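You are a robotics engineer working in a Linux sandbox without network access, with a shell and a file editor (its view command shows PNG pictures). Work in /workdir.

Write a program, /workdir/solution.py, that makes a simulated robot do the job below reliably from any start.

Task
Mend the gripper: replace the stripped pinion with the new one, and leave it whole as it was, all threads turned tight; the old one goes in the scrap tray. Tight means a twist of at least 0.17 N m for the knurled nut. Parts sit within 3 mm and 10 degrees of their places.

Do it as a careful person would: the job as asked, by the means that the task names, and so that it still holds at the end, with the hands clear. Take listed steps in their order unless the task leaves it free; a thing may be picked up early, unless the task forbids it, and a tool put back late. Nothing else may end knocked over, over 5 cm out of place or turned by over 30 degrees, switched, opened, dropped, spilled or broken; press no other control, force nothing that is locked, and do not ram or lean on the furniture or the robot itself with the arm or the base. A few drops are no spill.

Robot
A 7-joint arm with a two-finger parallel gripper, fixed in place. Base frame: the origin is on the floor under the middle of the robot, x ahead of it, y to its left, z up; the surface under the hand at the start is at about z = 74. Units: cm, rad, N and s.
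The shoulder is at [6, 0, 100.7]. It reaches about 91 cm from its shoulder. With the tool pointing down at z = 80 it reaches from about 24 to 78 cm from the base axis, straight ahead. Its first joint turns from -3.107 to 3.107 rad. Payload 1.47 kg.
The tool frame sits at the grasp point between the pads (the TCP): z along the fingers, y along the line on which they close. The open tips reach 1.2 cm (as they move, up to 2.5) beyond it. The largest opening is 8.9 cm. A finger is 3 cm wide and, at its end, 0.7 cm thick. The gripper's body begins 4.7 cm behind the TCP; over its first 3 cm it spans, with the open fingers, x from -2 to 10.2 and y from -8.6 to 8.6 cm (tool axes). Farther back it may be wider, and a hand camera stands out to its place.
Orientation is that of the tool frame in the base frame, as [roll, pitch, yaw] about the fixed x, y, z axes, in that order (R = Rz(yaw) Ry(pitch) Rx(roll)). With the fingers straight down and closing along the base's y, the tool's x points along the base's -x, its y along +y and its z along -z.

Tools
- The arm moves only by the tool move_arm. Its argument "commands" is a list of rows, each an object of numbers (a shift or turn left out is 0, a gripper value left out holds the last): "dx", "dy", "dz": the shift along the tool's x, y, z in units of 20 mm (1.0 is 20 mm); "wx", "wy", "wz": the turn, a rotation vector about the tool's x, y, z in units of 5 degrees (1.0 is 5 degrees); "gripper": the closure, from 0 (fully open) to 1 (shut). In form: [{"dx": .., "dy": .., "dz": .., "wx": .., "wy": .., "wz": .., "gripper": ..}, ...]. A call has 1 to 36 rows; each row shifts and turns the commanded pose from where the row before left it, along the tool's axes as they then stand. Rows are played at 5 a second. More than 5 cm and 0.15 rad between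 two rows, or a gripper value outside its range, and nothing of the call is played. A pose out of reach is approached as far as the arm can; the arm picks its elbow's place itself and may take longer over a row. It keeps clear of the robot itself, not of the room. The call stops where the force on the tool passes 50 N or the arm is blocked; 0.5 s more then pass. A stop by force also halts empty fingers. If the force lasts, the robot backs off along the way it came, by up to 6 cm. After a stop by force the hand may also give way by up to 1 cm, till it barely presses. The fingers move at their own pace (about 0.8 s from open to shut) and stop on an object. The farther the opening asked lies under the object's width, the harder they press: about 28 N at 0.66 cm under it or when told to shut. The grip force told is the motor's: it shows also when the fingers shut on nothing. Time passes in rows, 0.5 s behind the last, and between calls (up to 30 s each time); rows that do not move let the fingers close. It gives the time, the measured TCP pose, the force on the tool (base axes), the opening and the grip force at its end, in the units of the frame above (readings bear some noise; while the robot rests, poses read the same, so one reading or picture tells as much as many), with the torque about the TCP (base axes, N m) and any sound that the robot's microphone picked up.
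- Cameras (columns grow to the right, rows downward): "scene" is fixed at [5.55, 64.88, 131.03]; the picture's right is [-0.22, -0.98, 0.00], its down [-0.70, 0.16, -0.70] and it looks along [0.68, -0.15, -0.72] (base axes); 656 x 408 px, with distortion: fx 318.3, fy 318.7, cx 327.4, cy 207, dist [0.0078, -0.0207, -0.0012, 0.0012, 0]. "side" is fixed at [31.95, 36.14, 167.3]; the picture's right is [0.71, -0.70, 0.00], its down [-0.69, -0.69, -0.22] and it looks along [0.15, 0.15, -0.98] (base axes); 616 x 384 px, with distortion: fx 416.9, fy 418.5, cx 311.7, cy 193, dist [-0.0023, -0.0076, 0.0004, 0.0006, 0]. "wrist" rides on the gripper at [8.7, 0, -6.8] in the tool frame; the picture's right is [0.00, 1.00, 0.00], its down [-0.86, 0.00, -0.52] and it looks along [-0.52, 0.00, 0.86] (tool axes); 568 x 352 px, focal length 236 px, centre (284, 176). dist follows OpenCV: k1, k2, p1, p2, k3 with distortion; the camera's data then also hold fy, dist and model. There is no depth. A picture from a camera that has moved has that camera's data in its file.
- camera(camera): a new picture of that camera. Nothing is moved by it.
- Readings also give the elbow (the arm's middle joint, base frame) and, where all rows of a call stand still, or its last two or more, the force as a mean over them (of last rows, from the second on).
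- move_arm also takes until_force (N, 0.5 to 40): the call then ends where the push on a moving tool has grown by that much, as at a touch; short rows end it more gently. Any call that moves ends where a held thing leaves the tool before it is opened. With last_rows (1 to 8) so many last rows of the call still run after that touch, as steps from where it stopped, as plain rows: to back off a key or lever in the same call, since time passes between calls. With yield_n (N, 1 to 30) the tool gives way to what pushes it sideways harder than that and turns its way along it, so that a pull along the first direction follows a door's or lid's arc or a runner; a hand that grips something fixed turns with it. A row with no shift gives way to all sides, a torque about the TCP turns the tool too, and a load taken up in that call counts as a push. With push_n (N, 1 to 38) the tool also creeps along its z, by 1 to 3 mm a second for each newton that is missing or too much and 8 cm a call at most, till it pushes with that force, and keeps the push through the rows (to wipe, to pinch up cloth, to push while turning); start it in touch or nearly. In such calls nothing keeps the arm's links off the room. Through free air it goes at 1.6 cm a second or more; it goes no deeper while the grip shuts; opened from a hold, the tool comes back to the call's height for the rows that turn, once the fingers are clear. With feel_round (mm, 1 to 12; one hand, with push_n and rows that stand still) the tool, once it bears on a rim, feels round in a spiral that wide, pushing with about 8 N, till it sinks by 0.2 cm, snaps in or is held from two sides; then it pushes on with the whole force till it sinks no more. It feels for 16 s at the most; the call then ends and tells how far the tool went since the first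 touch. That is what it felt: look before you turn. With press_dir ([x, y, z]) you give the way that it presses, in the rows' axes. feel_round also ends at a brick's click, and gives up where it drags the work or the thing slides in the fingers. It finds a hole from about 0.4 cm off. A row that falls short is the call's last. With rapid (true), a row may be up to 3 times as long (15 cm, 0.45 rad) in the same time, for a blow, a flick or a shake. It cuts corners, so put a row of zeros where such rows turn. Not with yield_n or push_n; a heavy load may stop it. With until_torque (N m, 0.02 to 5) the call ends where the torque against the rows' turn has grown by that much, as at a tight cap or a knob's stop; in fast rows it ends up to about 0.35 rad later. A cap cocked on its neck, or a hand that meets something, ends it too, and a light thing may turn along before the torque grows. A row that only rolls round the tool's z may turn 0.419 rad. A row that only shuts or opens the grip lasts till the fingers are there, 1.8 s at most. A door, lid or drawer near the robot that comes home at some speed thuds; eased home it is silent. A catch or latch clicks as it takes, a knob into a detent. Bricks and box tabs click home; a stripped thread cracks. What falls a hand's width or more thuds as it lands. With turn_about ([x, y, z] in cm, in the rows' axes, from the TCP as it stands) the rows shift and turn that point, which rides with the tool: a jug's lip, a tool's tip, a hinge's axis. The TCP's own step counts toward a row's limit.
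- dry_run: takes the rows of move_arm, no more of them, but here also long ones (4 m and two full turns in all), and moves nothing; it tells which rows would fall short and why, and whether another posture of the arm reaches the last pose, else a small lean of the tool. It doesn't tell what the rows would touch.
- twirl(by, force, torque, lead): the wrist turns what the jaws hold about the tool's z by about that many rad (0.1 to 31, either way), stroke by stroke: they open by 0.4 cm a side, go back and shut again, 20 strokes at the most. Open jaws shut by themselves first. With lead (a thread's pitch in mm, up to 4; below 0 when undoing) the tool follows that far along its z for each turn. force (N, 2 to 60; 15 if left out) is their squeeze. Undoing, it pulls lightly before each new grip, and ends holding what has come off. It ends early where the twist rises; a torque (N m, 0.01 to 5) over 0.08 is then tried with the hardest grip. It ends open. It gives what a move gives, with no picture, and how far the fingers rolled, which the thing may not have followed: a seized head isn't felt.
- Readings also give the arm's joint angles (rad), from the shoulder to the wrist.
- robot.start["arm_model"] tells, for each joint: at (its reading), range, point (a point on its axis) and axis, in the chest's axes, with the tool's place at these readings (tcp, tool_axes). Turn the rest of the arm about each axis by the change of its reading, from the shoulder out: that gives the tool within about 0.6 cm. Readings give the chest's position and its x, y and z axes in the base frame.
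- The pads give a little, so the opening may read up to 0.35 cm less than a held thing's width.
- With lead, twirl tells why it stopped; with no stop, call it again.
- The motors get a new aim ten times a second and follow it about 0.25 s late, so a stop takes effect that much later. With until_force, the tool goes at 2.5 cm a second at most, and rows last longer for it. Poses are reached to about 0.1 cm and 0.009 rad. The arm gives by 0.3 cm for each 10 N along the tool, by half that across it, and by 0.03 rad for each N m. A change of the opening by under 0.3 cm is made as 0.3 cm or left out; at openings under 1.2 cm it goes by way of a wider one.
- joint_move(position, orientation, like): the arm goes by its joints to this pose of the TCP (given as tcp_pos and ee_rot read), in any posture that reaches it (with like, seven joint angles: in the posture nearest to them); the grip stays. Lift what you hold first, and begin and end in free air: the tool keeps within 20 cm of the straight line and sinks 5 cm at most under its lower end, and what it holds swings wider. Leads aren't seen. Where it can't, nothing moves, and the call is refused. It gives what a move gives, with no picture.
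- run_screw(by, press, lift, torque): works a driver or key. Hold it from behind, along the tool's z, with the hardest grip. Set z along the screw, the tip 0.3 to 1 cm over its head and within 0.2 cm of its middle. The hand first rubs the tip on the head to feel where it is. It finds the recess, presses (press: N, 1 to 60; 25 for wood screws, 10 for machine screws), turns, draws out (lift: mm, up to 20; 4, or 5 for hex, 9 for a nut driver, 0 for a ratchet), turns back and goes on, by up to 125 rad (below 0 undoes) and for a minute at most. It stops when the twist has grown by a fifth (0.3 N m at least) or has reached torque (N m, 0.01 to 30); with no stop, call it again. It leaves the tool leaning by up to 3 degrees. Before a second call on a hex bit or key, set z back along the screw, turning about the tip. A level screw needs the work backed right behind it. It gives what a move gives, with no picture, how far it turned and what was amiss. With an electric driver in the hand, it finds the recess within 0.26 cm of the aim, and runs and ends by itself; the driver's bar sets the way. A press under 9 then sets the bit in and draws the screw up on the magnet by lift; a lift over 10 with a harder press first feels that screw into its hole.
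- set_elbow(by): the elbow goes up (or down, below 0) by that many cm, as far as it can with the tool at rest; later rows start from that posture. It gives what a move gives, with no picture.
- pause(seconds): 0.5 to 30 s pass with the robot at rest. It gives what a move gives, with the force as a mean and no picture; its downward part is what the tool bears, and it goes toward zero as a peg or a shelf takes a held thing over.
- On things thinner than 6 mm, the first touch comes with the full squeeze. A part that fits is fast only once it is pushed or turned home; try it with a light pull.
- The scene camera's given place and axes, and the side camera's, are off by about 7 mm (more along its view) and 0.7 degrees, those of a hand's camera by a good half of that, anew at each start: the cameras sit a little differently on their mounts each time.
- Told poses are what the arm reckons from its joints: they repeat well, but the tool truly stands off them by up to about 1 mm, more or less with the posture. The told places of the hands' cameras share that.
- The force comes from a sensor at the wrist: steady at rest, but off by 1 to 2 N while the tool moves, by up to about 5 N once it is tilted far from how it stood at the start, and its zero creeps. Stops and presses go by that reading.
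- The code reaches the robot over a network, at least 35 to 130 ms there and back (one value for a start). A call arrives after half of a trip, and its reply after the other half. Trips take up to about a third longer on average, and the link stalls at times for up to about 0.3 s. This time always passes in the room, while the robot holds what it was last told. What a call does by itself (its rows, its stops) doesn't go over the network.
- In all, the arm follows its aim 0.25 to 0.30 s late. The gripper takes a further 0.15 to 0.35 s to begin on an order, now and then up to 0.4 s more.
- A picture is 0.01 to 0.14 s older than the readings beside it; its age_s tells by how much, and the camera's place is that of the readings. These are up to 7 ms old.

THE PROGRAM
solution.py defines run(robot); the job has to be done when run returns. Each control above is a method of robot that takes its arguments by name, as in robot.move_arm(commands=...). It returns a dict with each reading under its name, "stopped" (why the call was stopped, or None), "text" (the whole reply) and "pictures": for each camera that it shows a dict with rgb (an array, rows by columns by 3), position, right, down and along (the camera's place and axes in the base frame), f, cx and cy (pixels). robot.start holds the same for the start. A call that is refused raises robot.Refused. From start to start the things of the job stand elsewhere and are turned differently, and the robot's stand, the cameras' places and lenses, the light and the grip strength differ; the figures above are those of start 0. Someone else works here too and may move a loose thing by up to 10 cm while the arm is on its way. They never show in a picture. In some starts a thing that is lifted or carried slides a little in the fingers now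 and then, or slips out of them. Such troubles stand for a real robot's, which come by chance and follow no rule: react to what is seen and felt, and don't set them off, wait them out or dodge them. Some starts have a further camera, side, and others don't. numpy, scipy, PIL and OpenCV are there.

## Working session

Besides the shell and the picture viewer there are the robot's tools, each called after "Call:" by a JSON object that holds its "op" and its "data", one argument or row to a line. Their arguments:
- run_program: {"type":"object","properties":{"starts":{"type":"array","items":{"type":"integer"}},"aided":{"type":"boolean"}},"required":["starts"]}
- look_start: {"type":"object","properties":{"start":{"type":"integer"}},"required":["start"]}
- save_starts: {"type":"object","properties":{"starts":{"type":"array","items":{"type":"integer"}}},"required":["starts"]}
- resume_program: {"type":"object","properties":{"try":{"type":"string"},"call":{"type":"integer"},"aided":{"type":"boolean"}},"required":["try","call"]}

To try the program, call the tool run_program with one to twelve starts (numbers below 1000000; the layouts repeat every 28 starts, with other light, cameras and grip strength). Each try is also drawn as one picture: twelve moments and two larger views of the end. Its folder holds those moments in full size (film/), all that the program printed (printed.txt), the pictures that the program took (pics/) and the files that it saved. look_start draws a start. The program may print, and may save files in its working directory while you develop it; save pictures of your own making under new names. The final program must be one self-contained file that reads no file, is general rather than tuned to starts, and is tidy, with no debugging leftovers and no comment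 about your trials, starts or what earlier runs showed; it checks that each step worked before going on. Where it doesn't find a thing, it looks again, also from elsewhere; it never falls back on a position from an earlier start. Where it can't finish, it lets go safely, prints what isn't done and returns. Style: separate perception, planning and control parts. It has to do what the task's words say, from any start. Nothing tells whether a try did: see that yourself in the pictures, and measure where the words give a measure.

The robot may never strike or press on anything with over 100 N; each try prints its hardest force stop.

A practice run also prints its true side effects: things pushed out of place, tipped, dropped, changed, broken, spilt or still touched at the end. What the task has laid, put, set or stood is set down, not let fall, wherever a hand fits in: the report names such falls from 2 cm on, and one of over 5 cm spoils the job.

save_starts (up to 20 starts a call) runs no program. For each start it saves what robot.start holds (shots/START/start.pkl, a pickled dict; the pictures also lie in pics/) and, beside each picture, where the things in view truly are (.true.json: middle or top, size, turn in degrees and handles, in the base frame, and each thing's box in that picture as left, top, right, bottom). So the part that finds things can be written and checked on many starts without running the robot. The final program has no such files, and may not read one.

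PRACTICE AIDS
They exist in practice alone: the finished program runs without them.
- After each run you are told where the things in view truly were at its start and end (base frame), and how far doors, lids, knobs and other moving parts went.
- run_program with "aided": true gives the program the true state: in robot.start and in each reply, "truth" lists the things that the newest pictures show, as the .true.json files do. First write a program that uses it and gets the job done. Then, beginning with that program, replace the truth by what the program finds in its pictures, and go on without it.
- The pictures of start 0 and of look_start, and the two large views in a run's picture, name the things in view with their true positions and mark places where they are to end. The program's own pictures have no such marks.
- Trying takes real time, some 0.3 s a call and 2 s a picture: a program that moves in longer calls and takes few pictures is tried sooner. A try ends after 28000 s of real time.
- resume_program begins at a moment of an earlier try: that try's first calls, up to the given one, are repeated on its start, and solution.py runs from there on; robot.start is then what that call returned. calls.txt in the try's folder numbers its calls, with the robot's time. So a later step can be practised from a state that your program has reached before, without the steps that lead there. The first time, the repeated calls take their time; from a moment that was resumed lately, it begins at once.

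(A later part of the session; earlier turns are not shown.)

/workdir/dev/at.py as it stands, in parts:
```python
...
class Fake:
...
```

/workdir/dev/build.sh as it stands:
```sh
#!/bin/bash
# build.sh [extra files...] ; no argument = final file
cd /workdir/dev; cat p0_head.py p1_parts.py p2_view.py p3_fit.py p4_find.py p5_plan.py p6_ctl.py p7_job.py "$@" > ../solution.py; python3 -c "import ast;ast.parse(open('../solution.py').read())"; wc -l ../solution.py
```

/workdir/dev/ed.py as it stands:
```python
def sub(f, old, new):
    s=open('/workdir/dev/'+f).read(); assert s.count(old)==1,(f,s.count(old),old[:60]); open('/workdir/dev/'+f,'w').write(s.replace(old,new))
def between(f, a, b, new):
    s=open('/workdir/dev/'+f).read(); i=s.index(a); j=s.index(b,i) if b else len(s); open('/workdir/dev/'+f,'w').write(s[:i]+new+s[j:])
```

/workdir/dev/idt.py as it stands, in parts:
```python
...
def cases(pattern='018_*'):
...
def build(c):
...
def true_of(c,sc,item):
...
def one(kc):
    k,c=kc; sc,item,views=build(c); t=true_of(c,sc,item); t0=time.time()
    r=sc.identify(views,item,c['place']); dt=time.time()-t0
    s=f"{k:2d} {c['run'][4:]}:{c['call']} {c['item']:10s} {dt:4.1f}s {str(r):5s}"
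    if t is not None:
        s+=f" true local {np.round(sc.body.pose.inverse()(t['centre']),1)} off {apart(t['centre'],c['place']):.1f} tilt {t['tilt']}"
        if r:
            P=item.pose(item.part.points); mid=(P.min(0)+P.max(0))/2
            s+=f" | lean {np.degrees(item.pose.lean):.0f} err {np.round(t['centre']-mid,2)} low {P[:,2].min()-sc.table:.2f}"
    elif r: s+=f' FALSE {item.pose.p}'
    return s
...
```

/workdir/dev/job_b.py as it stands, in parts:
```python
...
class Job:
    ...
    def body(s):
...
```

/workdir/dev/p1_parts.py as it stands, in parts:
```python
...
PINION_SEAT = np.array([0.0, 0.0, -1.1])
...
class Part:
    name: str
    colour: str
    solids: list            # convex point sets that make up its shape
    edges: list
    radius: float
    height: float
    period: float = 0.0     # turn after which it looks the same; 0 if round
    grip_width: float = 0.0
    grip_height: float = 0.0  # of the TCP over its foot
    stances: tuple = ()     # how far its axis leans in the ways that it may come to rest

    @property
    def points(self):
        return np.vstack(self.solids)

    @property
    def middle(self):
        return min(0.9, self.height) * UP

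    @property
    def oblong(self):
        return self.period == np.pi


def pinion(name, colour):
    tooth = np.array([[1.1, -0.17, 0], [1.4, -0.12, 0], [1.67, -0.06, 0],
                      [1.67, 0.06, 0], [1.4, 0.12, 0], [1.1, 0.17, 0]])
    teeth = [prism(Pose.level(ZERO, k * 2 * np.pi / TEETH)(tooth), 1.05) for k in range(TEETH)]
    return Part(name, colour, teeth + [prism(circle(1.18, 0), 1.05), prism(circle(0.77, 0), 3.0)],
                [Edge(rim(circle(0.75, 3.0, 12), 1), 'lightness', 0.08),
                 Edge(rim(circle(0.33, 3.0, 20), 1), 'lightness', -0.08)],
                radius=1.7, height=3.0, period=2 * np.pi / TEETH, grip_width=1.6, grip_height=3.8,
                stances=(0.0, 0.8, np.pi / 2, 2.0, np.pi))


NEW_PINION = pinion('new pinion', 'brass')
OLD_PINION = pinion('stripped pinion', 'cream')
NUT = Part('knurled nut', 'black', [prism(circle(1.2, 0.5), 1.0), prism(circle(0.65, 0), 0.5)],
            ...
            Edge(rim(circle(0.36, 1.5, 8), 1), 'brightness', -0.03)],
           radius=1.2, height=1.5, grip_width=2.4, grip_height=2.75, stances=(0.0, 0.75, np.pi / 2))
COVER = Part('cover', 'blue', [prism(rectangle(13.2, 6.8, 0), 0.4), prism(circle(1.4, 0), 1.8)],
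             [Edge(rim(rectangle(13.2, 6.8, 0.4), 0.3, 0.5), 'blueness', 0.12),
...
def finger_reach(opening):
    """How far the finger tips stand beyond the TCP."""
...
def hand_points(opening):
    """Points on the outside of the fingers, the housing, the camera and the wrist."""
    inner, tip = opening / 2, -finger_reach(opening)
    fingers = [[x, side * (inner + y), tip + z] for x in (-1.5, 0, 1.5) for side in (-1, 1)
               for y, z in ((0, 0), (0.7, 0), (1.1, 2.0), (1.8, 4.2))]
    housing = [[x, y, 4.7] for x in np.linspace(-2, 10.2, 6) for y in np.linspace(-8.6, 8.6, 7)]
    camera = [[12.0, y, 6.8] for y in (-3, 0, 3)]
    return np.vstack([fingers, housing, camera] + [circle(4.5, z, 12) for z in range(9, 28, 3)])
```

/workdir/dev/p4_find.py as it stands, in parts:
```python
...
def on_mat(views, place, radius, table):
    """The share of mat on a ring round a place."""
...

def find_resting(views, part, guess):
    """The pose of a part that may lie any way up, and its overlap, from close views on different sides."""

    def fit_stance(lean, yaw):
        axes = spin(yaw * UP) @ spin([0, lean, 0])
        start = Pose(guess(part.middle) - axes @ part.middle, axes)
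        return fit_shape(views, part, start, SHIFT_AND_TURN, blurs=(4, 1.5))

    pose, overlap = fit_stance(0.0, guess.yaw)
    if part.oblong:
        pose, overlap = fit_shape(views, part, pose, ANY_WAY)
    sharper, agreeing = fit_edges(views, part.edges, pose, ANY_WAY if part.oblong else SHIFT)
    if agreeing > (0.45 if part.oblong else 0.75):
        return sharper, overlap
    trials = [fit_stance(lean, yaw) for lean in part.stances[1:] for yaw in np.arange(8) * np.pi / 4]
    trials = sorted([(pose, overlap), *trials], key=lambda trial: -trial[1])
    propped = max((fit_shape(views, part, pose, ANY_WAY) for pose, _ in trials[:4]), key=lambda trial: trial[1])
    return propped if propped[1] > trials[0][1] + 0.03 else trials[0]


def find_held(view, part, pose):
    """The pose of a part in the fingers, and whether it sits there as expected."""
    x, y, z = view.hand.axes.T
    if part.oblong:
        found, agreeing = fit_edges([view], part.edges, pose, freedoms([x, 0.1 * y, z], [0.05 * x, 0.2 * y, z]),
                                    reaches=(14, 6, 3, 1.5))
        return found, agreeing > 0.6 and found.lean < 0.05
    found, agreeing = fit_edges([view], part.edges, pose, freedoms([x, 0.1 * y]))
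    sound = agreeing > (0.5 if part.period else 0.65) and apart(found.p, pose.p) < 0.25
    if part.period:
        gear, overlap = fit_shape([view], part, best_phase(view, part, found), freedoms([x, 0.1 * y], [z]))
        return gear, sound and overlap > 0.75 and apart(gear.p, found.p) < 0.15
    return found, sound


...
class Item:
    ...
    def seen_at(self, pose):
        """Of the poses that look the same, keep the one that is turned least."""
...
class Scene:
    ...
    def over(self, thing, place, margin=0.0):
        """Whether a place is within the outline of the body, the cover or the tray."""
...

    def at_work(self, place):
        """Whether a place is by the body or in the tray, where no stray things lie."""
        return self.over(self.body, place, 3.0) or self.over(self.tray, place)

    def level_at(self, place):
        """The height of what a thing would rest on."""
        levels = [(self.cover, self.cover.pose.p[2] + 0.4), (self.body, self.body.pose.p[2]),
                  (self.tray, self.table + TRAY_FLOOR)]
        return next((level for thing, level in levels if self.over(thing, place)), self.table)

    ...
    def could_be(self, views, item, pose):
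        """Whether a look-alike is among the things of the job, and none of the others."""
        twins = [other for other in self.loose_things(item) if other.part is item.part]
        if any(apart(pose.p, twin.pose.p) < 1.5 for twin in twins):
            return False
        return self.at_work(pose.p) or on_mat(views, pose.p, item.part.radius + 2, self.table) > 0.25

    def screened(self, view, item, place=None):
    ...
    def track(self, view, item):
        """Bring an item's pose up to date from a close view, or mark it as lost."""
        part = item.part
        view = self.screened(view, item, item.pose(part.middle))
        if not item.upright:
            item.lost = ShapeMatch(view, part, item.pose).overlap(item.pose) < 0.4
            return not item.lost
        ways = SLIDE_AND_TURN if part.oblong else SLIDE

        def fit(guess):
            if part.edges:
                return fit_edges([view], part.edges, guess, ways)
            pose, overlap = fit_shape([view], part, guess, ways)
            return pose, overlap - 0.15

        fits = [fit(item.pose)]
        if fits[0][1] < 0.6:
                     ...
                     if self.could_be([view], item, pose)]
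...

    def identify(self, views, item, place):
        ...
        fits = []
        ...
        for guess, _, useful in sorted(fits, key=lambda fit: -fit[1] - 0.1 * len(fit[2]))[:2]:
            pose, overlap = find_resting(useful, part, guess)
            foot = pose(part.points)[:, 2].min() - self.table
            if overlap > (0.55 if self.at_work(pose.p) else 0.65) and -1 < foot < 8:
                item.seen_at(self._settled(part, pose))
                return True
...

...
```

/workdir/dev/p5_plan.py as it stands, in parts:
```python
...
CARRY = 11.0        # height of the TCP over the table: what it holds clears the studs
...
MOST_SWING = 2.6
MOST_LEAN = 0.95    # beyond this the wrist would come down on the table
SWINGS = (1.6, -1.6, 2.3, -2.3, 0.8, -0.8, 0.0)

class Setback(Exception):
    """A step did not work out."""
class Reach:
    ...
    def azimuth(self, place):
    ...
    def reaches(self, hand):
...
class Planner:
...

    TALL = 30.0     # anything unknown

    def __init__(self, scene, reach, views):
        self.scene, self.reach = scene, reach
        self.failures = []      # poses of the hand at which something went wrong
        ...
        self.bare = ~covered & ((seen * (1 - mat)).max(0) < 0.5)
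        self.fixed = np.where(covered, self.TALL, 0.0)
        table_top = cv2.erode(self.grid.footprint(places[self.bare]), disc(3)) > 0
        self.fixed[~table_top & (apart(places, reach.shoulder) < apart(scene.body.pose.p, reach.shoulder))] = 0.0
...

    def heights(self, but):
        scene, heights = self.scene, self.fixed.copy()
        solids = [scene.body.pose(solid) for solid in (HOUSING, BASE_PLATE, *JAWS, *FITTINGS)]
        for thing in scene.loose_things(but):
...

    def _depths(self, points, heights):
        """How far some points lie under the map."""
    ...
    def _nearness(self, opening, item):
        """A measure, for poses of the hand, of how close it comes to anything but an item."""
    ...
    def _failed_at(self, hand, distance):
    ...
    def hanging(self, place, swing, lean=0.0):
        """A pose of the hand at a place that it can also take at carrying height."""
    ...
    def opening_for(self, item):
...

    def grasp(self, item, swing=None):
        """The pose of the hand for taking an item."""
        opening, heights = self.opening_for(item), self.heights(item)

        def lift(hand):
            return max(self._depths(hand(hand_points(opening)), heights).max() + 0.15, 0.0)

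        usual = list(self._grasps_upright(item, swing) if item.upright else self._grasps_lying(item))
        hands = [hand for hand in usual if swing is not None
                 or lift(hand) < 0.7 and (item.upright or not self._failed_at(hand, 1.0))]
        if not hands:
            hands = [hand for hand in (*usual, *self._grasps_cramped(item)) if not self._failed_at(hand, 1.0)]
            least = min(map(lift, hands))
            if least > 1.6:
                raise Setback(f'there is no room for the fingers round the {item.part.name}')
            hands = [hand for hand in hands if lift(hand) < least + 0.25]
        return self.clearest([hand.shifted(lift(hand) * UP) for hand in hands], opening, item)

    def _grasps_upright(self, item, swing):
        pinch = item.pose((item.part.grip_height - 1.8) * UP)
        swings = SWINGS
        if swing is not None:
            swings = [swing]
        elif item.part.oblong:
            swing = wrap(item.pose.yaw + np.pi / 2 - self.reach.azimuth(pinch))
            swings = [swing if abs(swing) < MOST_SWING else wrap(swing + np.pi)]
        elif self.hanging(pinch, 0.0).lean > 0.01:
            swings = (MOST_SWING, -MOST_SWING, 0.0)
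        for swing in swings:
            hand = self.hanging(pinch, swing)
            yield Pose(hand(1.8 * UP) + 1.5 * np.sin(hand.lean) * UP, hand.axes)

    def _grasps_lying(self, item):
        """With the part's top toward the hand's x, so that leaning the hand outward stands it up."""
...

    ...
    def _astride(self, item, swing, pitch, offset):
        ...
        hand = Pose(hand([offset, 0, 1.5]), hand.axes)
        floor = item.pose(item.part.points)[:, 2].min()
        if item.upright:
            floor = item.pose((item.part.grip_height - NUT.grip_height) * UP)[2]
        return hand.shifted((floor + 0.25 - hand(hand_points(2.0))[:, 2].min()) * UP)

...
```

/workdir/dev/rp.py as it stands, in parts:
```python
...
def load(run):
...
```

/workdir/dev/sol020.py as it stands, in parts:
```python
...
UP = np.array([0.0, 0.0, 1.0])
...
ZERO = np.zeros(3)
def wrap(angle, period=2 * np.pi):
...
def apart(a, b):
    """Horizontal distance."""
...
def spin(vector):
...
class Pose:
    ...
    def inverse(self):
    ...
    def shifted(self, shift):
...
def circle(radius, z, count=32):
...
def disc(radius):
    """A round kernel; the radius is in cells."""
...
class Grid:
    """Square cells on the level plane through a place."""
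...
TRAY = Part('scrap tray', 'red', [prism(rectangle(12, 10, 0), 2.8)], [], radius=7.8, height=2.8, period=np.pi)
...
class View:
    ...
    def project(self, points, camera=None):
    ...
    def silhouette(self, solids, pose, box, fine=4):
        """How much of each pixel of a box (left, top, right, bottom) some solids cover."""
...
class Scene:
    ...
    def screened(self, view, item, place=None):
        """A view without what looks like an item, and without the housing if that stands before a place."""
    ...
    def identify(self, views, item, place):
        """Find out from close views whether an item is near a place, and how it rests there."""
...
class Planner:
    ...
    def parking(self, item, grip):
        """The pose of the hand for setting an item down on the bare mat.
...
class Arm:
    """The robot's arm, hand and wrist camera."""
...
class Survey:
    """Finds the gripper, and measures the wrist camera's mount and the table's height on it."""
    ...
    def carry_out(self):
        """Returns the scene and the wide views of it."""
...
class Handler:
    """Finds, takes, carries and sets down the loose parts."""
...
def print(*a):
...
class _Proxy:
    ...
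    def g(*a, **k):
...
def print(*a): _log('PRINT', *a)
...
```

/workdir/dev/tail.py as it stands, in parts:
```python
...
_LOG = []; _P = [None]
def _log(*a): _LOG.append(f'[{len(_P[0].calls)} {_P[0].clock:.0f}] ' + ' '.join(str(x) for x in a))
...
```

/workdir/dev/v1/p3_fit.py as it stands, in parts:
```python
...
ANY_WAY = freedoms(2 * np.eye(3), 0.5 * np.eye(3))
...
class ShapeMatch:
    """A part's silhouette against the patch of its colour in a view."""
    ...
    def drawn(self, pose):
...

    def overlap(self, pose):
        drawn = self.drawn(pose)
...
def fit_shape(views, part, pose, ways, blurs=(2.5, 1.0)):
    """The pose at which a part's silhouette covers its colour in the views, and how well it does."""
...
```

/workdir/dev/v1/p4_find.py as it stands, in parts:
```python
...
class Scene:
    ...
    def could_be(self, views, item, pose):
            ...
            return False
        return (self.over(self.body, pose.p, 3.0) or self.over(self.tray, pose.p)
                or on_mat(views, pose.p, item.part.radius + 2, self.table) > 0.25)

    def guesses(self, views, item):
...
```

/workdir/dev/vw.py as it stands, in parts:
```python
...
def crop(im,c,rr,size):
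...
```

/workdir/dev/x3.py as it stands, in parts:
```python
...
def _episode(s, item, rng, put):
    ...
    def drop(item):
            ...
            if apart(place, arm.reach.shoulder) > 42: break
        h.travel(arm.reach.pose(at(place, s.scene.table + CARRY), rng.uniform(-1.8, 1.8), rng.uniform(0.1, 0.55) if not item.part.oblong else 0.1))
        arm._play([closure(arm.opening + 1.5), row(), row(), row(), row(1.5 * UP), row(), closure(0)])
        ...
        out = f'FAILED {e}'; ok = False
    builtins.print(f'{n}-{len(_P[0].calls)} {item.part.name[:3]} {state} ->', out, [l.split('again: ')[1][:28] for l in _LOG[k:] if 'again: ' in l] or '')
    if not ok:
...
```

```bash
cd /workdir/dev; cat > ide.py <<'EOF'
import sys,re,glob
n=0
for f in sorted(glob.glob(f'/workdir/runs/{sys.argv[1]}_*/log.txt')):
    for l in open(f):
        m=re.match(r'\[(\d+) \d+\] identify (\w+ ?\w*) (True|False) place \[(.*?)\] \[(.*?)\] yaw \S+ lean (\S+) (.*)\| true-est \[(.*?)\] yaw \S+ tilt (\d+)',l)
        if not m: continue
        n+=1; e=[float(x) for x in m[8].split()]
        if m[3]=='True' and (abs(float(m[6])-int(m[9]))>22 or max(map(abs,e))>0.6): print(f.split('/')[-2][4:],m[1],m[2][:3],'lean',m[6],'true',m[9],e,m[7][-26:])
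        if m[3]=='False' and sum(x*x for x in e)<150: print(f.split('/')[-2][4:],m[1],m[2][:3],'NOT FOUND',e,m[9],m[7][-26:])
print(n)
EOF
python3 ide.py 020; python3 lg.py 020_start0 57 200 | grep -v "track nut True\|Looking" | cut -c1-150 | head -24
```

```text
start0 722 knu NOT FOUND [0.27, 0.3, 0.46] 90 3 s0.44 s0.46 s0.43 s0.44 
start1 70 knu NOT FOUND [0.08, 7.78, -5.13] 0 3 s0.46 s0.50 s0.48 s0.47 
start11 64 knu lean 90.0 true 0 [10.84, 14.11, 0.33] 5 s0.65 s0.65 s0.65 s0.65 
start11 185 knu lean 90.0 true 146 [-0.11, -0.04, 0.37] 7 s0.78 s0.78 s0.78 s0.77 
start11 195 knu lean 0.0 true 146 [-0.03, -0.13, 0.51] s0.75 s0.34 s0.77 e0.79 
start13 409 new lean 180.0 true 22 [-0.09, -0.27, 1.49] 1 s0.81 s0.81 s0.81 s0.81 
start16 268 knu lean 90.0 true 180 [12.65, 29.82, -4.77] 4 s0.64 s0.66 s0.63 s0.66 
start2 69 knu lean 90.0 true 0 [6.89, 21.04, 0.79] 3 s0.61 s0.63 s0.62 s0.63 
start2 393 knu lean 90.0 true 43 [-0.04, -0.01, 0.05] 8 s0.84 s0.84 s0.86 s0.82 
start23 68 knu NOT FOUND [6.72, 2.83, -5.14] 0 0 s0.51 s0.52 s0.52 s0.52 
start23 102 knu lean 90.0 true 0 [16.6, 15.88, 0.55] 2 s0.65 s0.62 s0.61 s0.60 
start23 218 knu lean 43.0 true 136 [-0.28, -0.21, 0.28] 6 s0.88 s0.88 s0.88 s0.88 
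start23 228 knu lean 43.0 true 136 [-0.23, -0.29, 0.28] 8 s0.90 s0.90 s0.89 s0.90 
start3 67 knu lean 43.0 true 180 [-0.08, 0.02, 0.22] 0 s0.79 s0.79 s0.78 s0.81 
start4 69 knu NOT FOUND [-1.18, 3.93, -5.02] 0  
start4 96 knu NOT FOUND [-1.18, 3.93, -5.02] 0  
start8 72 knu lean 43.0 true 180 [-0.32, 0.08, 0.44] 2 s0.80 s0.80 s0.83 s0.80 
start8 82 knu lean 43.0 true 180 [-0.01, 0.26, 0.06] 6 s0.81 s0.81 s0.81 s0.80 
start8 110 knu lean 43.0 true 180 [-0.08, 0.24, 0.17] 6 s0.82 s0.82 s0.82 s0.81 
206
57 DROP nut [3.4, 8.7, -3.6] 0 
70 identify nut True place [42.14 61.37 83.74] [43.9 61.02 73.99] lean 0.0 s88 s88 e1.00 | true-est [ 0. -0.02 -0.04] tilt 0 
85 move_arm 16 {3} [23.85, 64.3, 76.8] q7 -2.1 F [0.6, 0.3, -0.2] T 0.01 w 2.35 stop 13: the force on the tool changed by as much 
85 letgo nut foot [23.897, 64.429, 73.803] 
109 move_arm 16 {3} [24.04, 64.47, 77.63] q7 1.534 F [0.3, 0.7, -0.3] T 0.0 w 0.0 stop 6: the held thing left the tool; the commande 
109 PRINT Trying again: the nut slipped out of the fingers. 
122 identify nut True place [23.96 64.49 74.87] [28.16 64.09 75.49] lean 180.0 s90 s47 s48 s53 s45 s47 s54 s90 e86 | true-est [ 0.04 0.01 -0.04] tilt 
135 move_arm 3 [27.96, 64.47, 85.08] q7 2.21 F [0.6, 0.6, -0.4] T 0.0 w 0.0 stop 3: the held thing left the tool; the commande 
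135 PRINT Trying again: stop 3: the held thing left the tool; the commanded pose is now the measured one. 
135 PRINT Also, the nut slipped out of the fingers. 
147 identify nut True place [28.21 64.03 83.97] [29.08 65.07 75.49] lean 180.0 s90 s51 s90 e82 | true-est [ 0.02 0.03 -0.04] tilt 180 
153 track nut False [29.08 65.07 75.49] lean 180.0 | true-est [ 0.02 0.03 -0.04] tilt 180 
165 identify nut True place [29.08 65.07 75.49] [29.09 65.06 75.49] lean 180.0 s90 s54 s90 e82 | true-est [ 0.01 0.04 -0.04] tilt 180 
171 track nut False [29.09 65.06 75.49] lean 180.0 | true-est [ 0.01 0.04 -0.04] tilt 180 
183 identify nut True place [29.09 65.06 75.49] [29.09 65.06 75.49] lean 180.0 s89 s55 s89 e83 | true-est [ 0.01 0.04 -0.04] tilt 180 
189 track nut False [29.09 65.06 75.49] lean 180.0 | true-est [ 0.01 0.04 -0.04] tilt 180 
```

```bash
cd /workdir/dev; python3 - <<'EOF'
from ed import *
# parts
sub('p1_parts.py',"""    stances: tuple = ()     # how far its axis leans in the ways that it may come to rest
""","""    stances: tuple = ()     # how far its axis leans in the ways that it may come to rest
    likeness: float = 0.68  # least overlap of its silhouette with its colour in close views
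""")
sub('p1_parts.py',"def pinion(name, colour):","def pinion(name, colour, likeness):")
sub('p1_parts.py',"stances=(0.0, 0.8, np.pi / 2, 2.0, np.pi))","stances=(0.0, 0.4, 0.8, np.pi / 2, 2.0, np.pi), likeness=likeness)")
sub('p1_parts.py',"'new pinion', 'brass')","'new pinion', 'brass', 0.68)")
sub('p1_parts.py',"'stripped pinion', 'cream')","'stripped pinion', 'cream', 0.57)")
sub('p1_parts.py',"grip_height=2.75, stances=(0.0, 0.75, np.pi / 2))","grip_height=2.75,\n           stances=(0.0, 0.75, np.pi / 2, 2.4, np.pi), likeness=0.71)")
between('p1_parts.py',"    housing = [[x, y, 4.7]",None,"""    palm = [[x, y, 4.7] for x in (-2, 0, 2, 4) for y in np.linspace(-inner - 4.2, inner + 4.2, 7)]
    camera = [[x, y, z] for x, z in ((6, 4.7), (8, 4.7), (10.2, 4.7), (12, 6.8), (12, 10)) for y in (-3, -1, 1, 3)]
    return np.vstack([fingers, palm, camera] + [circle(4.5, z, 12) for z in range(9, 28, 3)])
""")
sub('p1_parts.py',"the fingers, the housing, the camera","the fingers, the palm, the camera")
# finding
sub('p4_find.py','''def find_resting(views, part, guess):
    """The pose of a part that may lie any way up, and its overlap, from close views on different sides."""
''','''def find_resting(views, part, guess, floor):
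    """The pose of a part that may lie any way up on a floor, and its overlap, from close views on different sides."""

    def merit(trial):
        return trial[1] - 0.15 * max(floor - 0.1 - trial[0](part.points)[:, 2].min(), 0)
''')
between('p4_find.py',"    trials = [fit_stance","def find_held","""    trials = [fit_stance(lean, yaw) for lean in part.stances[1:] for yaw in np.arange(8 if lean < np.pi else 1) * np.pi / 4]
    trials = sorted([(pose, overlap), *trials], key=merit, reverse=True)
    propped = max((fit_shape(views, part, pose, ANY_WAY) for pose, _ in trials[:4]), key=merit)
    return propped if merit(propped) > merit(trials[0]) + 0.03 else trials[0]


""")
between('p4_find.py',"            pose, overlap = find_resting(useful","                item.seen_at(self._settled","""            floor = self.level_at(guess(part.middle))
            if floor == self.body.pose.p[2]:
                floor += PINION_SEAT[2]
            pose, overlap = find_resting(useful, part, guess, floor)
            if overlap > part.likeness and -1 < pose(part.points)[:, 2].min() - self.table < 8:
""")
between('p4_find.py',"    def at_work","    def level_at","")
sub('p4_find.py',"""        return self.at_work(pose.p) or on_mat(views, pose.p, item.part.radius + 2, self.table) > 0.25
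""","""        return (self.over(self.body, pose.p, 3.0) or self.over(self.tray, pose.p)
                or on_mat(views, pose.p, item.part.radius + 2, self.table) > 0.25)
""")
sub('p4_find.py',"""            item.lost = ShapeMatch(view, part, item.pose).overlap(item.pose) < 0.4
""","""            item.lost = ShapeMatch(view, part, item.pose).lacking(item.pose) > 0.4
""")
sub('p3_fit.py',"""    def overlap(self, pose):""","""    def lacking(self, pose):
        \"\"\"The share of the silhouette that is in sight but has another colour.\"\"\"
        whole = self.view.silhouette(self.part.solids, pose, self.box, self.fine).sum()
        return np.maximum(self.drawn(pose) - self.seen, 0).sum() / max(whole, 10)

    def overlap(self, pose):""")
# planning
sub('p5_plan.py',"""    TALL = 30.0     # anything unknown
""","""    TALL = 30.0     # anything unknown
    LOW = 2.0       # unknown things that are narrow, such as hoses
    SLOPE = 2.2     # how steeply unknown things are taken to rise when a part has rolled up to them
""")
sub('p5_plan.py',"""        self.fixed = np.where(covered, self.TALL, 0.0)
""","""        wide = cv2.morphologyEx(np.uint8(covered), cv2.MORPH_OPEN, disc(1.2 / Grid.CELL)) > 0
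        self.fixed = np.where(cv2.dilate(np.uint8(wide), disc(2)) & covered, self.TALL, self.LOW * covered)
""")
sub('p5_plan.py',"""    def heights(self, but):
        scene, heights = self.scene, self.fixed.copy()
""","""    def heights(self, but, sloped=False):
        scene, heights = self.scene, self.fixed.copy()
        if sloped:
            inside = Grid.CELL * cv2.distanceTransform(np.uint8(heights > 0), cv2.DIST_L2, 5)
            heights = np.minimum(heights, self.SLOPE * inside)
""")
between('p5_plan.py',"    def grasp(self","    def _grasps_upright",'''    def grasp(self, item, swing=None):
        """The pose of the hand for taking an item."""
        opening = self.opening_for(item)
        heights, nearness = self.heights(item, sloped=True), self._nearness(opening, item)

        def raised(hand):
            return hand.shifted(max(self._depths(hand(hand_points(opening)), heights).max() + 0.15, 0) * UP)

        if item.upright:
            hands = [hand for hand in map(raised, self._grasps_upright(item, swing))
                     if swing is not None or self._bite(item, hand) > -0.1]
            if hands:
                return min(hands, key=nearness)
        options = []
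        for hand, drawback in self._grasps_awkward(item):
            hand = raised(hand)
            bite = self._bite(item, hand)
            if bite > -0.3:
                options.append((drawback + max(0.4 - bite, 0) + nearness(hand) / 1000 + self._failed_at(hand, 1.0), hand))
        if not options:
            raise Setback(f'there is no room for the fingers round the {item.part.name}')
        return min(options, key=lambda option: option[0])[1]

    @staticmethod
    def _bite(item, hand):
        """How far the finger tips would reach past the middle of an item, or past where it is gripped as a rule."""
        part = item.part
        spots = (hand.inverse() @ item.pose)([part.middle, (part.grip_height - 1.85) * UP])
        bites = spots[:, 2] + finger_reach(part.grip_width) - 1.2 * abs(hand.axes[2, 1])
        return np.max(bites - 10 * np.maximum(np.abs(spots[:, :2]).max(1) - 1.2, 0))

''')
between('p5_plan.py',"    def _grasps_lying","        floor = item.pose(item.part.points)",'''    def _grasps_awkward(self, item):
        """Grasps of a part that lies or is hemmed in, each with a measure of its drawback.

        The best have the part's top toward the hand's x and the hand pitched that way: leaning the hand outward
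        then stands the part up. The others just get it out into the open.
        """
        top = item.pose.axes[:, 2]
        lying = abs(top[2]) < 0.97
        first = np.arctan2(top[1], top[0]) if lying else self.scene.body.pose.yaw
        for turn in np.arange(16) * np.pi / 8:
            swing = wrap(first + turn - self.reach.azimuth(item.pose.p))
            righting = not item.upright and (turn == 0 or not lying)
            askew = 0.8 + 0.3 * abs(np.sin(2 * turn)) if lying and not righting else 0.0
            for pitch in (PITCH, 0.2, 0.0) if righting else (0.0,):
                for offset in (0.5, 0.1, -0.5, 1.1, -1.1):
                    hand = self._astride(item, swing, pitch, offset)
                    if abs(swing) < MOST_SWING and (pitch == 0 or self.reach.reaches(hand.shifted(CARRY * UP))):
                        yield hand, askew + 1.5 * (PITCH - pitch) + 0.15 * abs(offset - 0.3 * righting)

    def _astride(self, item, swing, pitch, offset):
        """The fingers on either side of a part, their tips just over what it rests on."""
        hand = self.hanging(item.pose(item.part.middle), swing) @ Pose(ZERO, spin([0, pitch, 0]))
        hand = Pose(hand([offset, 0, 2.0]), hand.axes)
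''')
sub('p5_plan.py',"SWINGS = (","PITCH = 0.38        # beyond this the camera would come down on the table\nSWINGS = (")
EOF
cat > t26.py <<'EOF'
from idt import *
C=cases('020_*'); want={('start11',64),('start11',185),('start13',409),('start16',268),('start2',69),('start2',393),('start23',102),('start23',218),('start3',67),('start8',72),('start8',82),('start0',722),('start19',672),('start3',291)}
from multiprocessing import Pool
S=[(k,c) for k,c in enumerate(C) if (c['run'][4:],c['call']) in want or c['item']=='old_pinion' and k%2]
cv2.setNumThreads(1)
with Pool(2) as p:
    for s in p.imap(one,S): print(s[:135])
EOF
OMP_NUM_THREADS=1 OPENBLAS_NUM_THREADS=1 python3 t26.py | sed 's/true local//; s/  */ /g'
```

```text
24 start0:722 n1 2.8s False [12.3 -7.1 -3.1] off 0.4 tilt 90
25 start0:798 old_pinion 2.7s True [2.7 0.7 0.6] off 2.2 tilt 90 | lean 90 err [ 0.15 -0.23 0.01] low 3.23
35 start1:348 old_pinion 2.2s True [25.1 -1.4 -2.7] off 1.8 tilt 110 | lean 115 err [-0.13 0.28 -0.54] low 0.40
41 start11:64 n0 1.9s False [-19.8 21.7 -3. ] off 26.7 tilt 90
44 start11:185 n1 0.7s True [19.8 15.8 -3. ] off 16.9 tilt 146 | lean 180 err [ 0.01 -0.18 -0.06] low 0.57
47 start11:280 old_pinion 0.1s True [26.8 4.9 -2.3] off 0.4 tilt 0 | lean 0 err [ 0.01 -0.05 0.06] low 0.40
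63 start13:316 old_pinion 2.2s True [24.1 -7.5 -2.7] off 1.9 tilt 105 | lean 115 err [-0.13 0.21 -0.57] low 0.40
65 start13:409 new_pinion 2.8s True [-2.6 0.1 1. ] off 0.9 tilt 22 | lean 23 err [-0.19 -0.33 0.24] low 3.17
73 start16:268 n1 2.8s True [ 6.3 15.9 -3.6] off 19.8 tilt 180 | lean 138 err [12.99 30.11 -4.54] low 4.02
81 start16:476 old_pinion 0.1s True [23.8 -5.1 -2.4] off 0.4 tilt 0 | lean 0 err [ 0.06 0.01 -0.03] low 0.40
117 start19:668 old_pinion 2.6s True [1.1 0.5 0.6] off 2.6 tilt 88 | lean 90 err [-0.26 0.38 -0.02] low 3.24
121 start2:69 n0 2.3s False [-26.4 -33.1 -77.6] off 38.0 tilt 180
130 start2:393 n1 0.9s True [12.6 -5.5 -3.3] off 0.4 tilt 43 | lean 90 err [-0.01 -0.04 0.05] low -0.28
143 start22:292 old_pinion 0.1s True [21.8 -0.1 -2.5] off 2.2 tilt 0 | lean 0 err [-0.07 0.02 -0.06] low 0.40
150 start23:102 n0 2.3s False [-57.7 -76.7 -77.1] off 86.9 tilt 90
153 start23:218 n1 0.8s True [-7. 17.1 -3. ] off 13.6 tilt 136 | lean 138 err [-0.14 -0.16 0.11] low 0.00
155 start23:279 old_pinion 2.4s True [-0.6 10.7 -3.2] off 5.4 tilt 104 | lean 102 err [ 0.34 0.2 -0.22] low -0.43
161 start3:67 n0 0.7s True [-12. 7.2 -3.6] off 13.5 tilt 180 | lean 180 err [ 0.1 -0.01 -0.37] low 0.30
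165 start3:236 old_pinion 0.1s True [-5.8 2.2 1.5] off 0.4 tilt 0 | lean 0 err [ 0.01 0.02 -0.02] low 4.30
179 start4:259 old_pinion 0.2s True [3.5 0.5 1.4] off 0.6 tilt 8 | lean 0 err [ 0.13 -0.26 -0.08] low 4.30
186 start8:72 n0 1.2s True [19.5 13.6 -3.6] off 12.7 tilt 180 | lean 180 err [-0.14 0.16 -0.06] low 0.00
187 start8:82 n0 1.2s True [19.5 13.6 -3.6] off 0.8 tilt 180 | lean 180 err [ 0. 0.14 -0.06] low 0.00
197 start8:523 old_pinion 2.6s True [-2.6 -0.8 0.5] off 3.1 tilt 85 | lean 90 err [ 0.08 -0.12 0.01] low 3.10
```

```bash
cd /workdir/dev; cat > t27.py <<'EOF'
from idt import *
from vw import crop
C=cases('020_*'); tiles=[]
for k in (73,130):
    c=C[k]; sc,item,views=build(c); sc.identify(views,item,c['place']); print(sc.body.pose.inverse()(item.pose(item.part.middle))); row_=[]
    for v in views:
        p=v.project(item.pose(item.part.middle)); v=sc.screened(v,item,item.pose.p)
        m=np.dstack([v.maps[item.part.colour]*255]*3); m[v.hidden]=m[v.hidden]*0.5+[0,0,110]
        row_.append(np.hstack([crop(np.clip(v.rgb*1.3,0,255).astype(np.uint8),p,60,180),crop(m.astype(np.uint8),p,60,180)]))
    tiles.append(np.hstack(row_))
cv2.imwrite('/tmp/a.png',np.vstack(tiles)[...,::-1])
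EOF
OMP_NUM_THREADS=1 python3 t27.py
```

```text
[ -3.306 -15.359   0.978]
[12.463 -5.522 -3.385]
```

View /tmp/a.png

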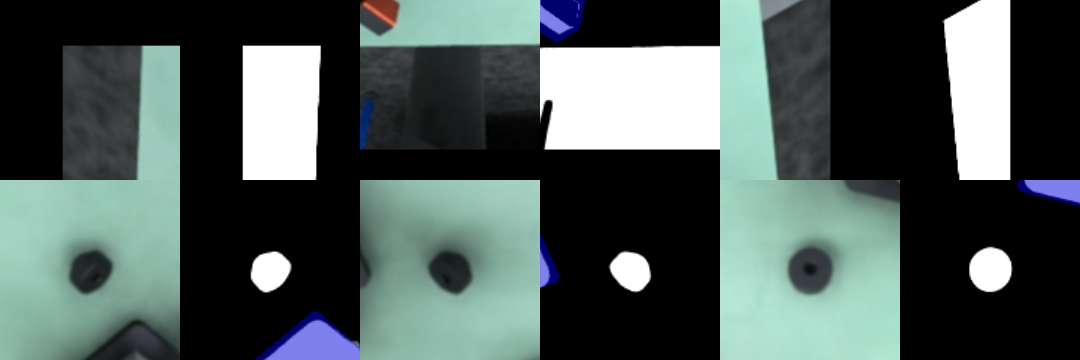

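```bash
cd /workdir/dev; python3 - <<'EOF'
from ed import *
sub('p4_find.py',"trial[1] - 0.15 * max(floor","trial[1] - 0.25 * max(floor")
sub('p4_find.py',"""            if overlap > part.likeness and -1 < pose(part.points)[:, 2].min() - self.table < 8:
""","""            highest = self.table + (8.0 if apart(pose.p, self.body.pose.p) < 11 else TRAY.height)
            if overlap > part.likeness and self.table - 1 < pose(part.points)[:, 2].min() < highest:
""")
EOF
cat > t28.py <<'EOF'
from idt import *
C=cases('020_*')
want=[('start1',161),('start22',74),('start3',77),('start13',409),('start22',477),('start23',455),('start19',737),('start2',663),('start16',80),('start13',100),('start0',147),('start19',260),('start11',382-60),('start3',370),('start8',430),('start8',340),('start1',460),('start8',80)]
def f(w):
    c=min((c for c in C if c['run'][4:]==w[0]),key=lambda c:abs(c['call']-w[1])); sc,item,views=build(c)
    st,calls=load(c['run']); arm=Arm(Fake(st,calls)); s0,wide=Survey(arm).carry_out(); P=Handler(arm,s0,wide).planner; P.scene=sc
    if not sc.identify(views,item,c['place']): return f'{w} not found'
    s=f"{w[0]}:{c['call']} {c['item'][:3]} {sc.body.pose.inverse()(item.pose(item.part.middle)).round(1)} lean {np.degrees(item.pose.lean):.0f} d {apart(item.pose.p,arm.reach.shoulder):.0f}"
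    t0=time.time()
    try: h=P.grasp(item)
    except Setback: return s+' NO ROOM'
    t1=time.time(); g=h.inverse()@item.pose; k=P.parking(item,g)
    return s+f" -> swing {P.reach.swing(h):.1f} hlean {h.lean:.2f} bite {P._bite(item,h):.2f} mid {g(item.part.middle).round(1)} griplean {np.degrees(g.lean):.0f} near {P._nearness(P.opening_for(item),item)(h)} | park lean {k.lean:.2f} res {np.degrees((k@g).lean):.0f} d {apart(k.p,arm.reach.shoulder):.0f} near {P._nearness(4,item)(k)} t {t1-t0:.1f} {time.time()-t1:.1f}"
from multiprocessing import Pool
cv2.setNumThreads(1)
with Pool(2) as p:
    for s in p.imap(f,want): print(s)
EOF
OMP_NUM_THREADS=1 OPENBLAS_NUM_THREADS=1 python3 t28.py | sed 's/  */ /g'
```

```text
start1:161 n1 [-5.7 10.8 -3.4] lean 0 d 78 -> swing 2.6 hlean 0.30 bite -0.07 mid [ 0.2 0.1 -2.4] griplean 17 near 4 | park lean 0.30 res 0 d 64 near 0 t 0.0 0.1
start22:73 n0 [-2.8 13.6 -3.7] lean 180 d 73 -> swing 1.9 hlean 0.42 bite -0.21 mid [ 0.8 0. -2.6] griplean 156 near 219 | park lean 0.95 res 102 d 53 near 36 t 0.2 0.1
start3:77 n0 [-12. 7.2 -3.7] lean 180 d 79 NO ROOM
start13:409 new [-2.6 0.4 0.3] lean 23 d 60 -> swing 1.6 hlean 0.00 bite 0.64 mid [-0.1 -0.4 -2.8] griplean 23 near 2 | park lean 0.40 res 1 d 69 near 0 t 0.0 0.1
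start22:476 new [-6.1 -5.6 -2.5] lean 46 d 58 NO ROOM
start23:455 new [-2.5 18.7 -2.7] lean 115 d 72 -> swing -2.6 hlean 0.04 bite 1.18 mid [-1.1 0. -1.3] griplean 115 near 890 | park lean 0.00 res 115 d 48 near 0 t 0.1 0.2
start19:736 new [11.6 12. -2.7] lean 114 d 75 -> swing -2.5 hlean 0.20 bite 0.68 mid [-0.6 0. -1.7] griplean 125 near 92 | park lean 0.00 res 125 d 46 near 0 t 0.1 0.2
start2:662 new [29.2 9.1 -2.7] lean 115 d 85 -> swing 0.1 hlean 0.60 bite 0.66 mid [-0.1 -0. -1.9] griplean 82 near 634 | park lean 0.00 res 82 d 57 near 0 t 0.1 0.2
start16:76 n0 [-4.4 9.6 -3.7] lean 180 d 74 -> swing 2.4 hlean 0.48 bite -0.21 mid [ 0.8 0.1 -2.6] griplean 153 near 15 | park lean 0.95 res 98 d 57 near 36 t 0.2 0.1
start13:102 n0 [12.4 18.1 -3.2] lean 43 d 81 -> swing 0.4 hlean 0.42 bite 0.07 mid [-0.6 0. -2.2] griplean 23 near 590 | park lean 0.40 res 4 d 54 near 36 t 0.1 0.1
start0:147 n0 [-10.3 1.8 -3.7] lean 180 d 69 -> swing 1.6 hlean 0.38 bite 0.04 mid [ 0.7 0. -2.4] griplean 158 near 17 | park lean 0.95 res 104 d 53 near 0 t 0.2 0.1
start19:264 n1 [-1.3 -8.7 -3.7] lean 180 d 52 -> swing 2.1 hlean 0.38 bite 0.25 mid [ 1.2 0. -2.2] griplean 158 near 33 | park lean 0.95 res 104 d 52 near 0 t 0.2 0.1
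start11:332 new [-14.8 -2.4 -2.7] lean 112 d 68 -> swing 1.6 hlean 0.38 bite 0.75 mid [-0.2 0. -1.7] griplean 90 near 0 | park lean 0.95 res 35 d 58 near 0 t 0.1 0.1
start3:367 new [-2.2 1.1 0.7] lean 90 d 67 -> swing -1.0 hlean 0.00 bite 0.75 mid [-1.1 0. -1.7] griplean 90 near 16 | park lean 0.95 res 36 d 53 near 0 t 0.1 0.1
start8:429 n1 [-3.2 1. 1.6] lean 90 d 54 -> swing 2.0 hlean 0.38 bite 0.39 mid [-0.1 0. -2.1] griplean 68 near 15 | park lean 0.95 res 14 d 54 near 0 t 0.1 0.1
start8:334 n1 [-1.5 -2.2 1. ] lean 180 d 51 -> swing -0.2 hlean 0.38 bite 0.25 mid [ 1.2 0. -2.2] griplean 158 near 3 | park lean 0.95 res 104 d 53 near 0 t 0.2 0.1
start1:455 new [-9.7 7.8 -2.7] lean 115 d 76 -> swing -2.6 hlean 0.20 bite 0.69 mid [-0.6 0. -1.7] griplean 105 near 1 | park lean 0.95 res 50 d 64 near 0 t 0.1 0.1
start8:82 n0 [19.5 13.4 -3.7] lean 180 d 73 -> swing 2.4 hlean 0.46 bite -0.17 mid [ 0.8 0. -2.6] griplean 154 near 28 | park lean 0.95 res 99 d 53 near 36 t 0.2 0.1
```

```bash
cd /workdir/dev; python3 - <<'EOF'
from ed import *
sub('p5_plan.py',"""                options.append((drawback + max(0.4 - bite, 0) + nearness(hand) / 1000 + self._failed_at(hand, 1.0), hand))
""","""                drawback += max(0.4 - bite, 0) + 3 * max(-bite, 0) + nearness(hand) / 1000
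                options.append((drawback + self._failed_at(hand, 1.0), hand))
""")
sub('p5_plan.py',"0.15 * abs(offset - 0.3 * righting)","0.25 * (offset - 0.3 * righting) ** 2")
sub('p5_plan.py',"floor + 0.25 - hand","floor + 0.15 - hand")
EOF
cat > t29.py <<'EOF'
from idt import *
def f(kc):
    k,c=kc; sc,item,views=build(c); t=true_of(c,sc,item)
    if t is None or apart(t['centre'],c['place'])>12: return None
    r=sc.identify(views,item,c['place']); L=np.degrees(item.pose.lean)
    return (t['tilt'], round(L) if r else -1, c['run']+':'+str(c['call']))
from multiprocessing import Pool
C=[(k,c) for k,c in enumerate(cases('018_*')+cases('019_*')+cases('020_*')) if c['item'] in('n0','n1')]
cv2.setNumThreads(1)
with Pool(2) as p: R=[r for r in p.map(f,C) if r]
print(len(R),[r for r in R if abs(r[0]-r[1])>22 or r[1]<0])
EOF
OMP_NUM_THREADS=1 OPENBLAS_NUM_THREADS=1 python3 t29.py
```

```text
153 [(135, 0, '019_start17:142'), (135, 0, '019_start17:152'), (135, 0, '019_start17:209'), (47, 180, '020_start0:500'), (90, -1, '020_start0:722'), (146, 0, '020_start11:195'), (42, 180, '020_start13:81'), (43, 90, '020_start2:393'), (21, 138, '020_start8:251'), (45, 180, '020_start8:334')]
```

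```bash
cd /workdir/dev; python3 - <<'EOF'
from ed import *
sub('p4_find.py',"""        return trial[1] - 0.25 * max(floor - 0.1 - trial[0](part.points)[:, 2].min(), 0)
""","""        gap = trial[0](part.points)[:, 2].min() - floor
        return trial[1] - 0.25 * max(-gap - 0.1, 0) - 0.1 * np.clip(gap - 0.1, 0, 0.5)
""")
EOF
OMP_NUM_THREADS=1 OPENBLAS_NUM_THREADS=1 python3 t29.py; sed -i 's/rng.uniform(0.1, 0.55)/rng.uniform(0.05, 0.35)/; s/^SALT = 0; PLAN = .*/SALT = 1; PLAN = (3, 0, 0, 2)/' x3.py; python3 - <<'EOF'
from ed import *
sub('x3.py',"""    builtins.print(f'{n}-{len(_P[0].calls)} {item.part.name[:3]} {state} ->', out, [l.split('again: ')[1][:28] for l in _LOG[k:] if 'again: ' in l] or '')""","""    _log('EPISODE', f'{n}-{len(_P[0].calls)} {item.part.name[:3]} {state} ->', out[:30], [l.split('again: ')[1][:28] for l in _LOG[k:] if 'again: ' in l] or '')""")
EOF
./build.sh tail.py x3.py; cp ../solution.py sol021.py
```

```text
153 [(135, 0, '019_start17:142'), (135, 0, '019_start17:152'), (135, 0, '019_start17:209'), (47, 180, '020_start0:500'), (90, -1, '020_start0:722'), (146, 0, '020_start11:195'), (42, 0, '020_start13:81'), (43, 90, '020_start2:393'), (21, 138, '020_start8:251'), (45, 180, '020_start8:334')]
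1650 ../solution.py
```

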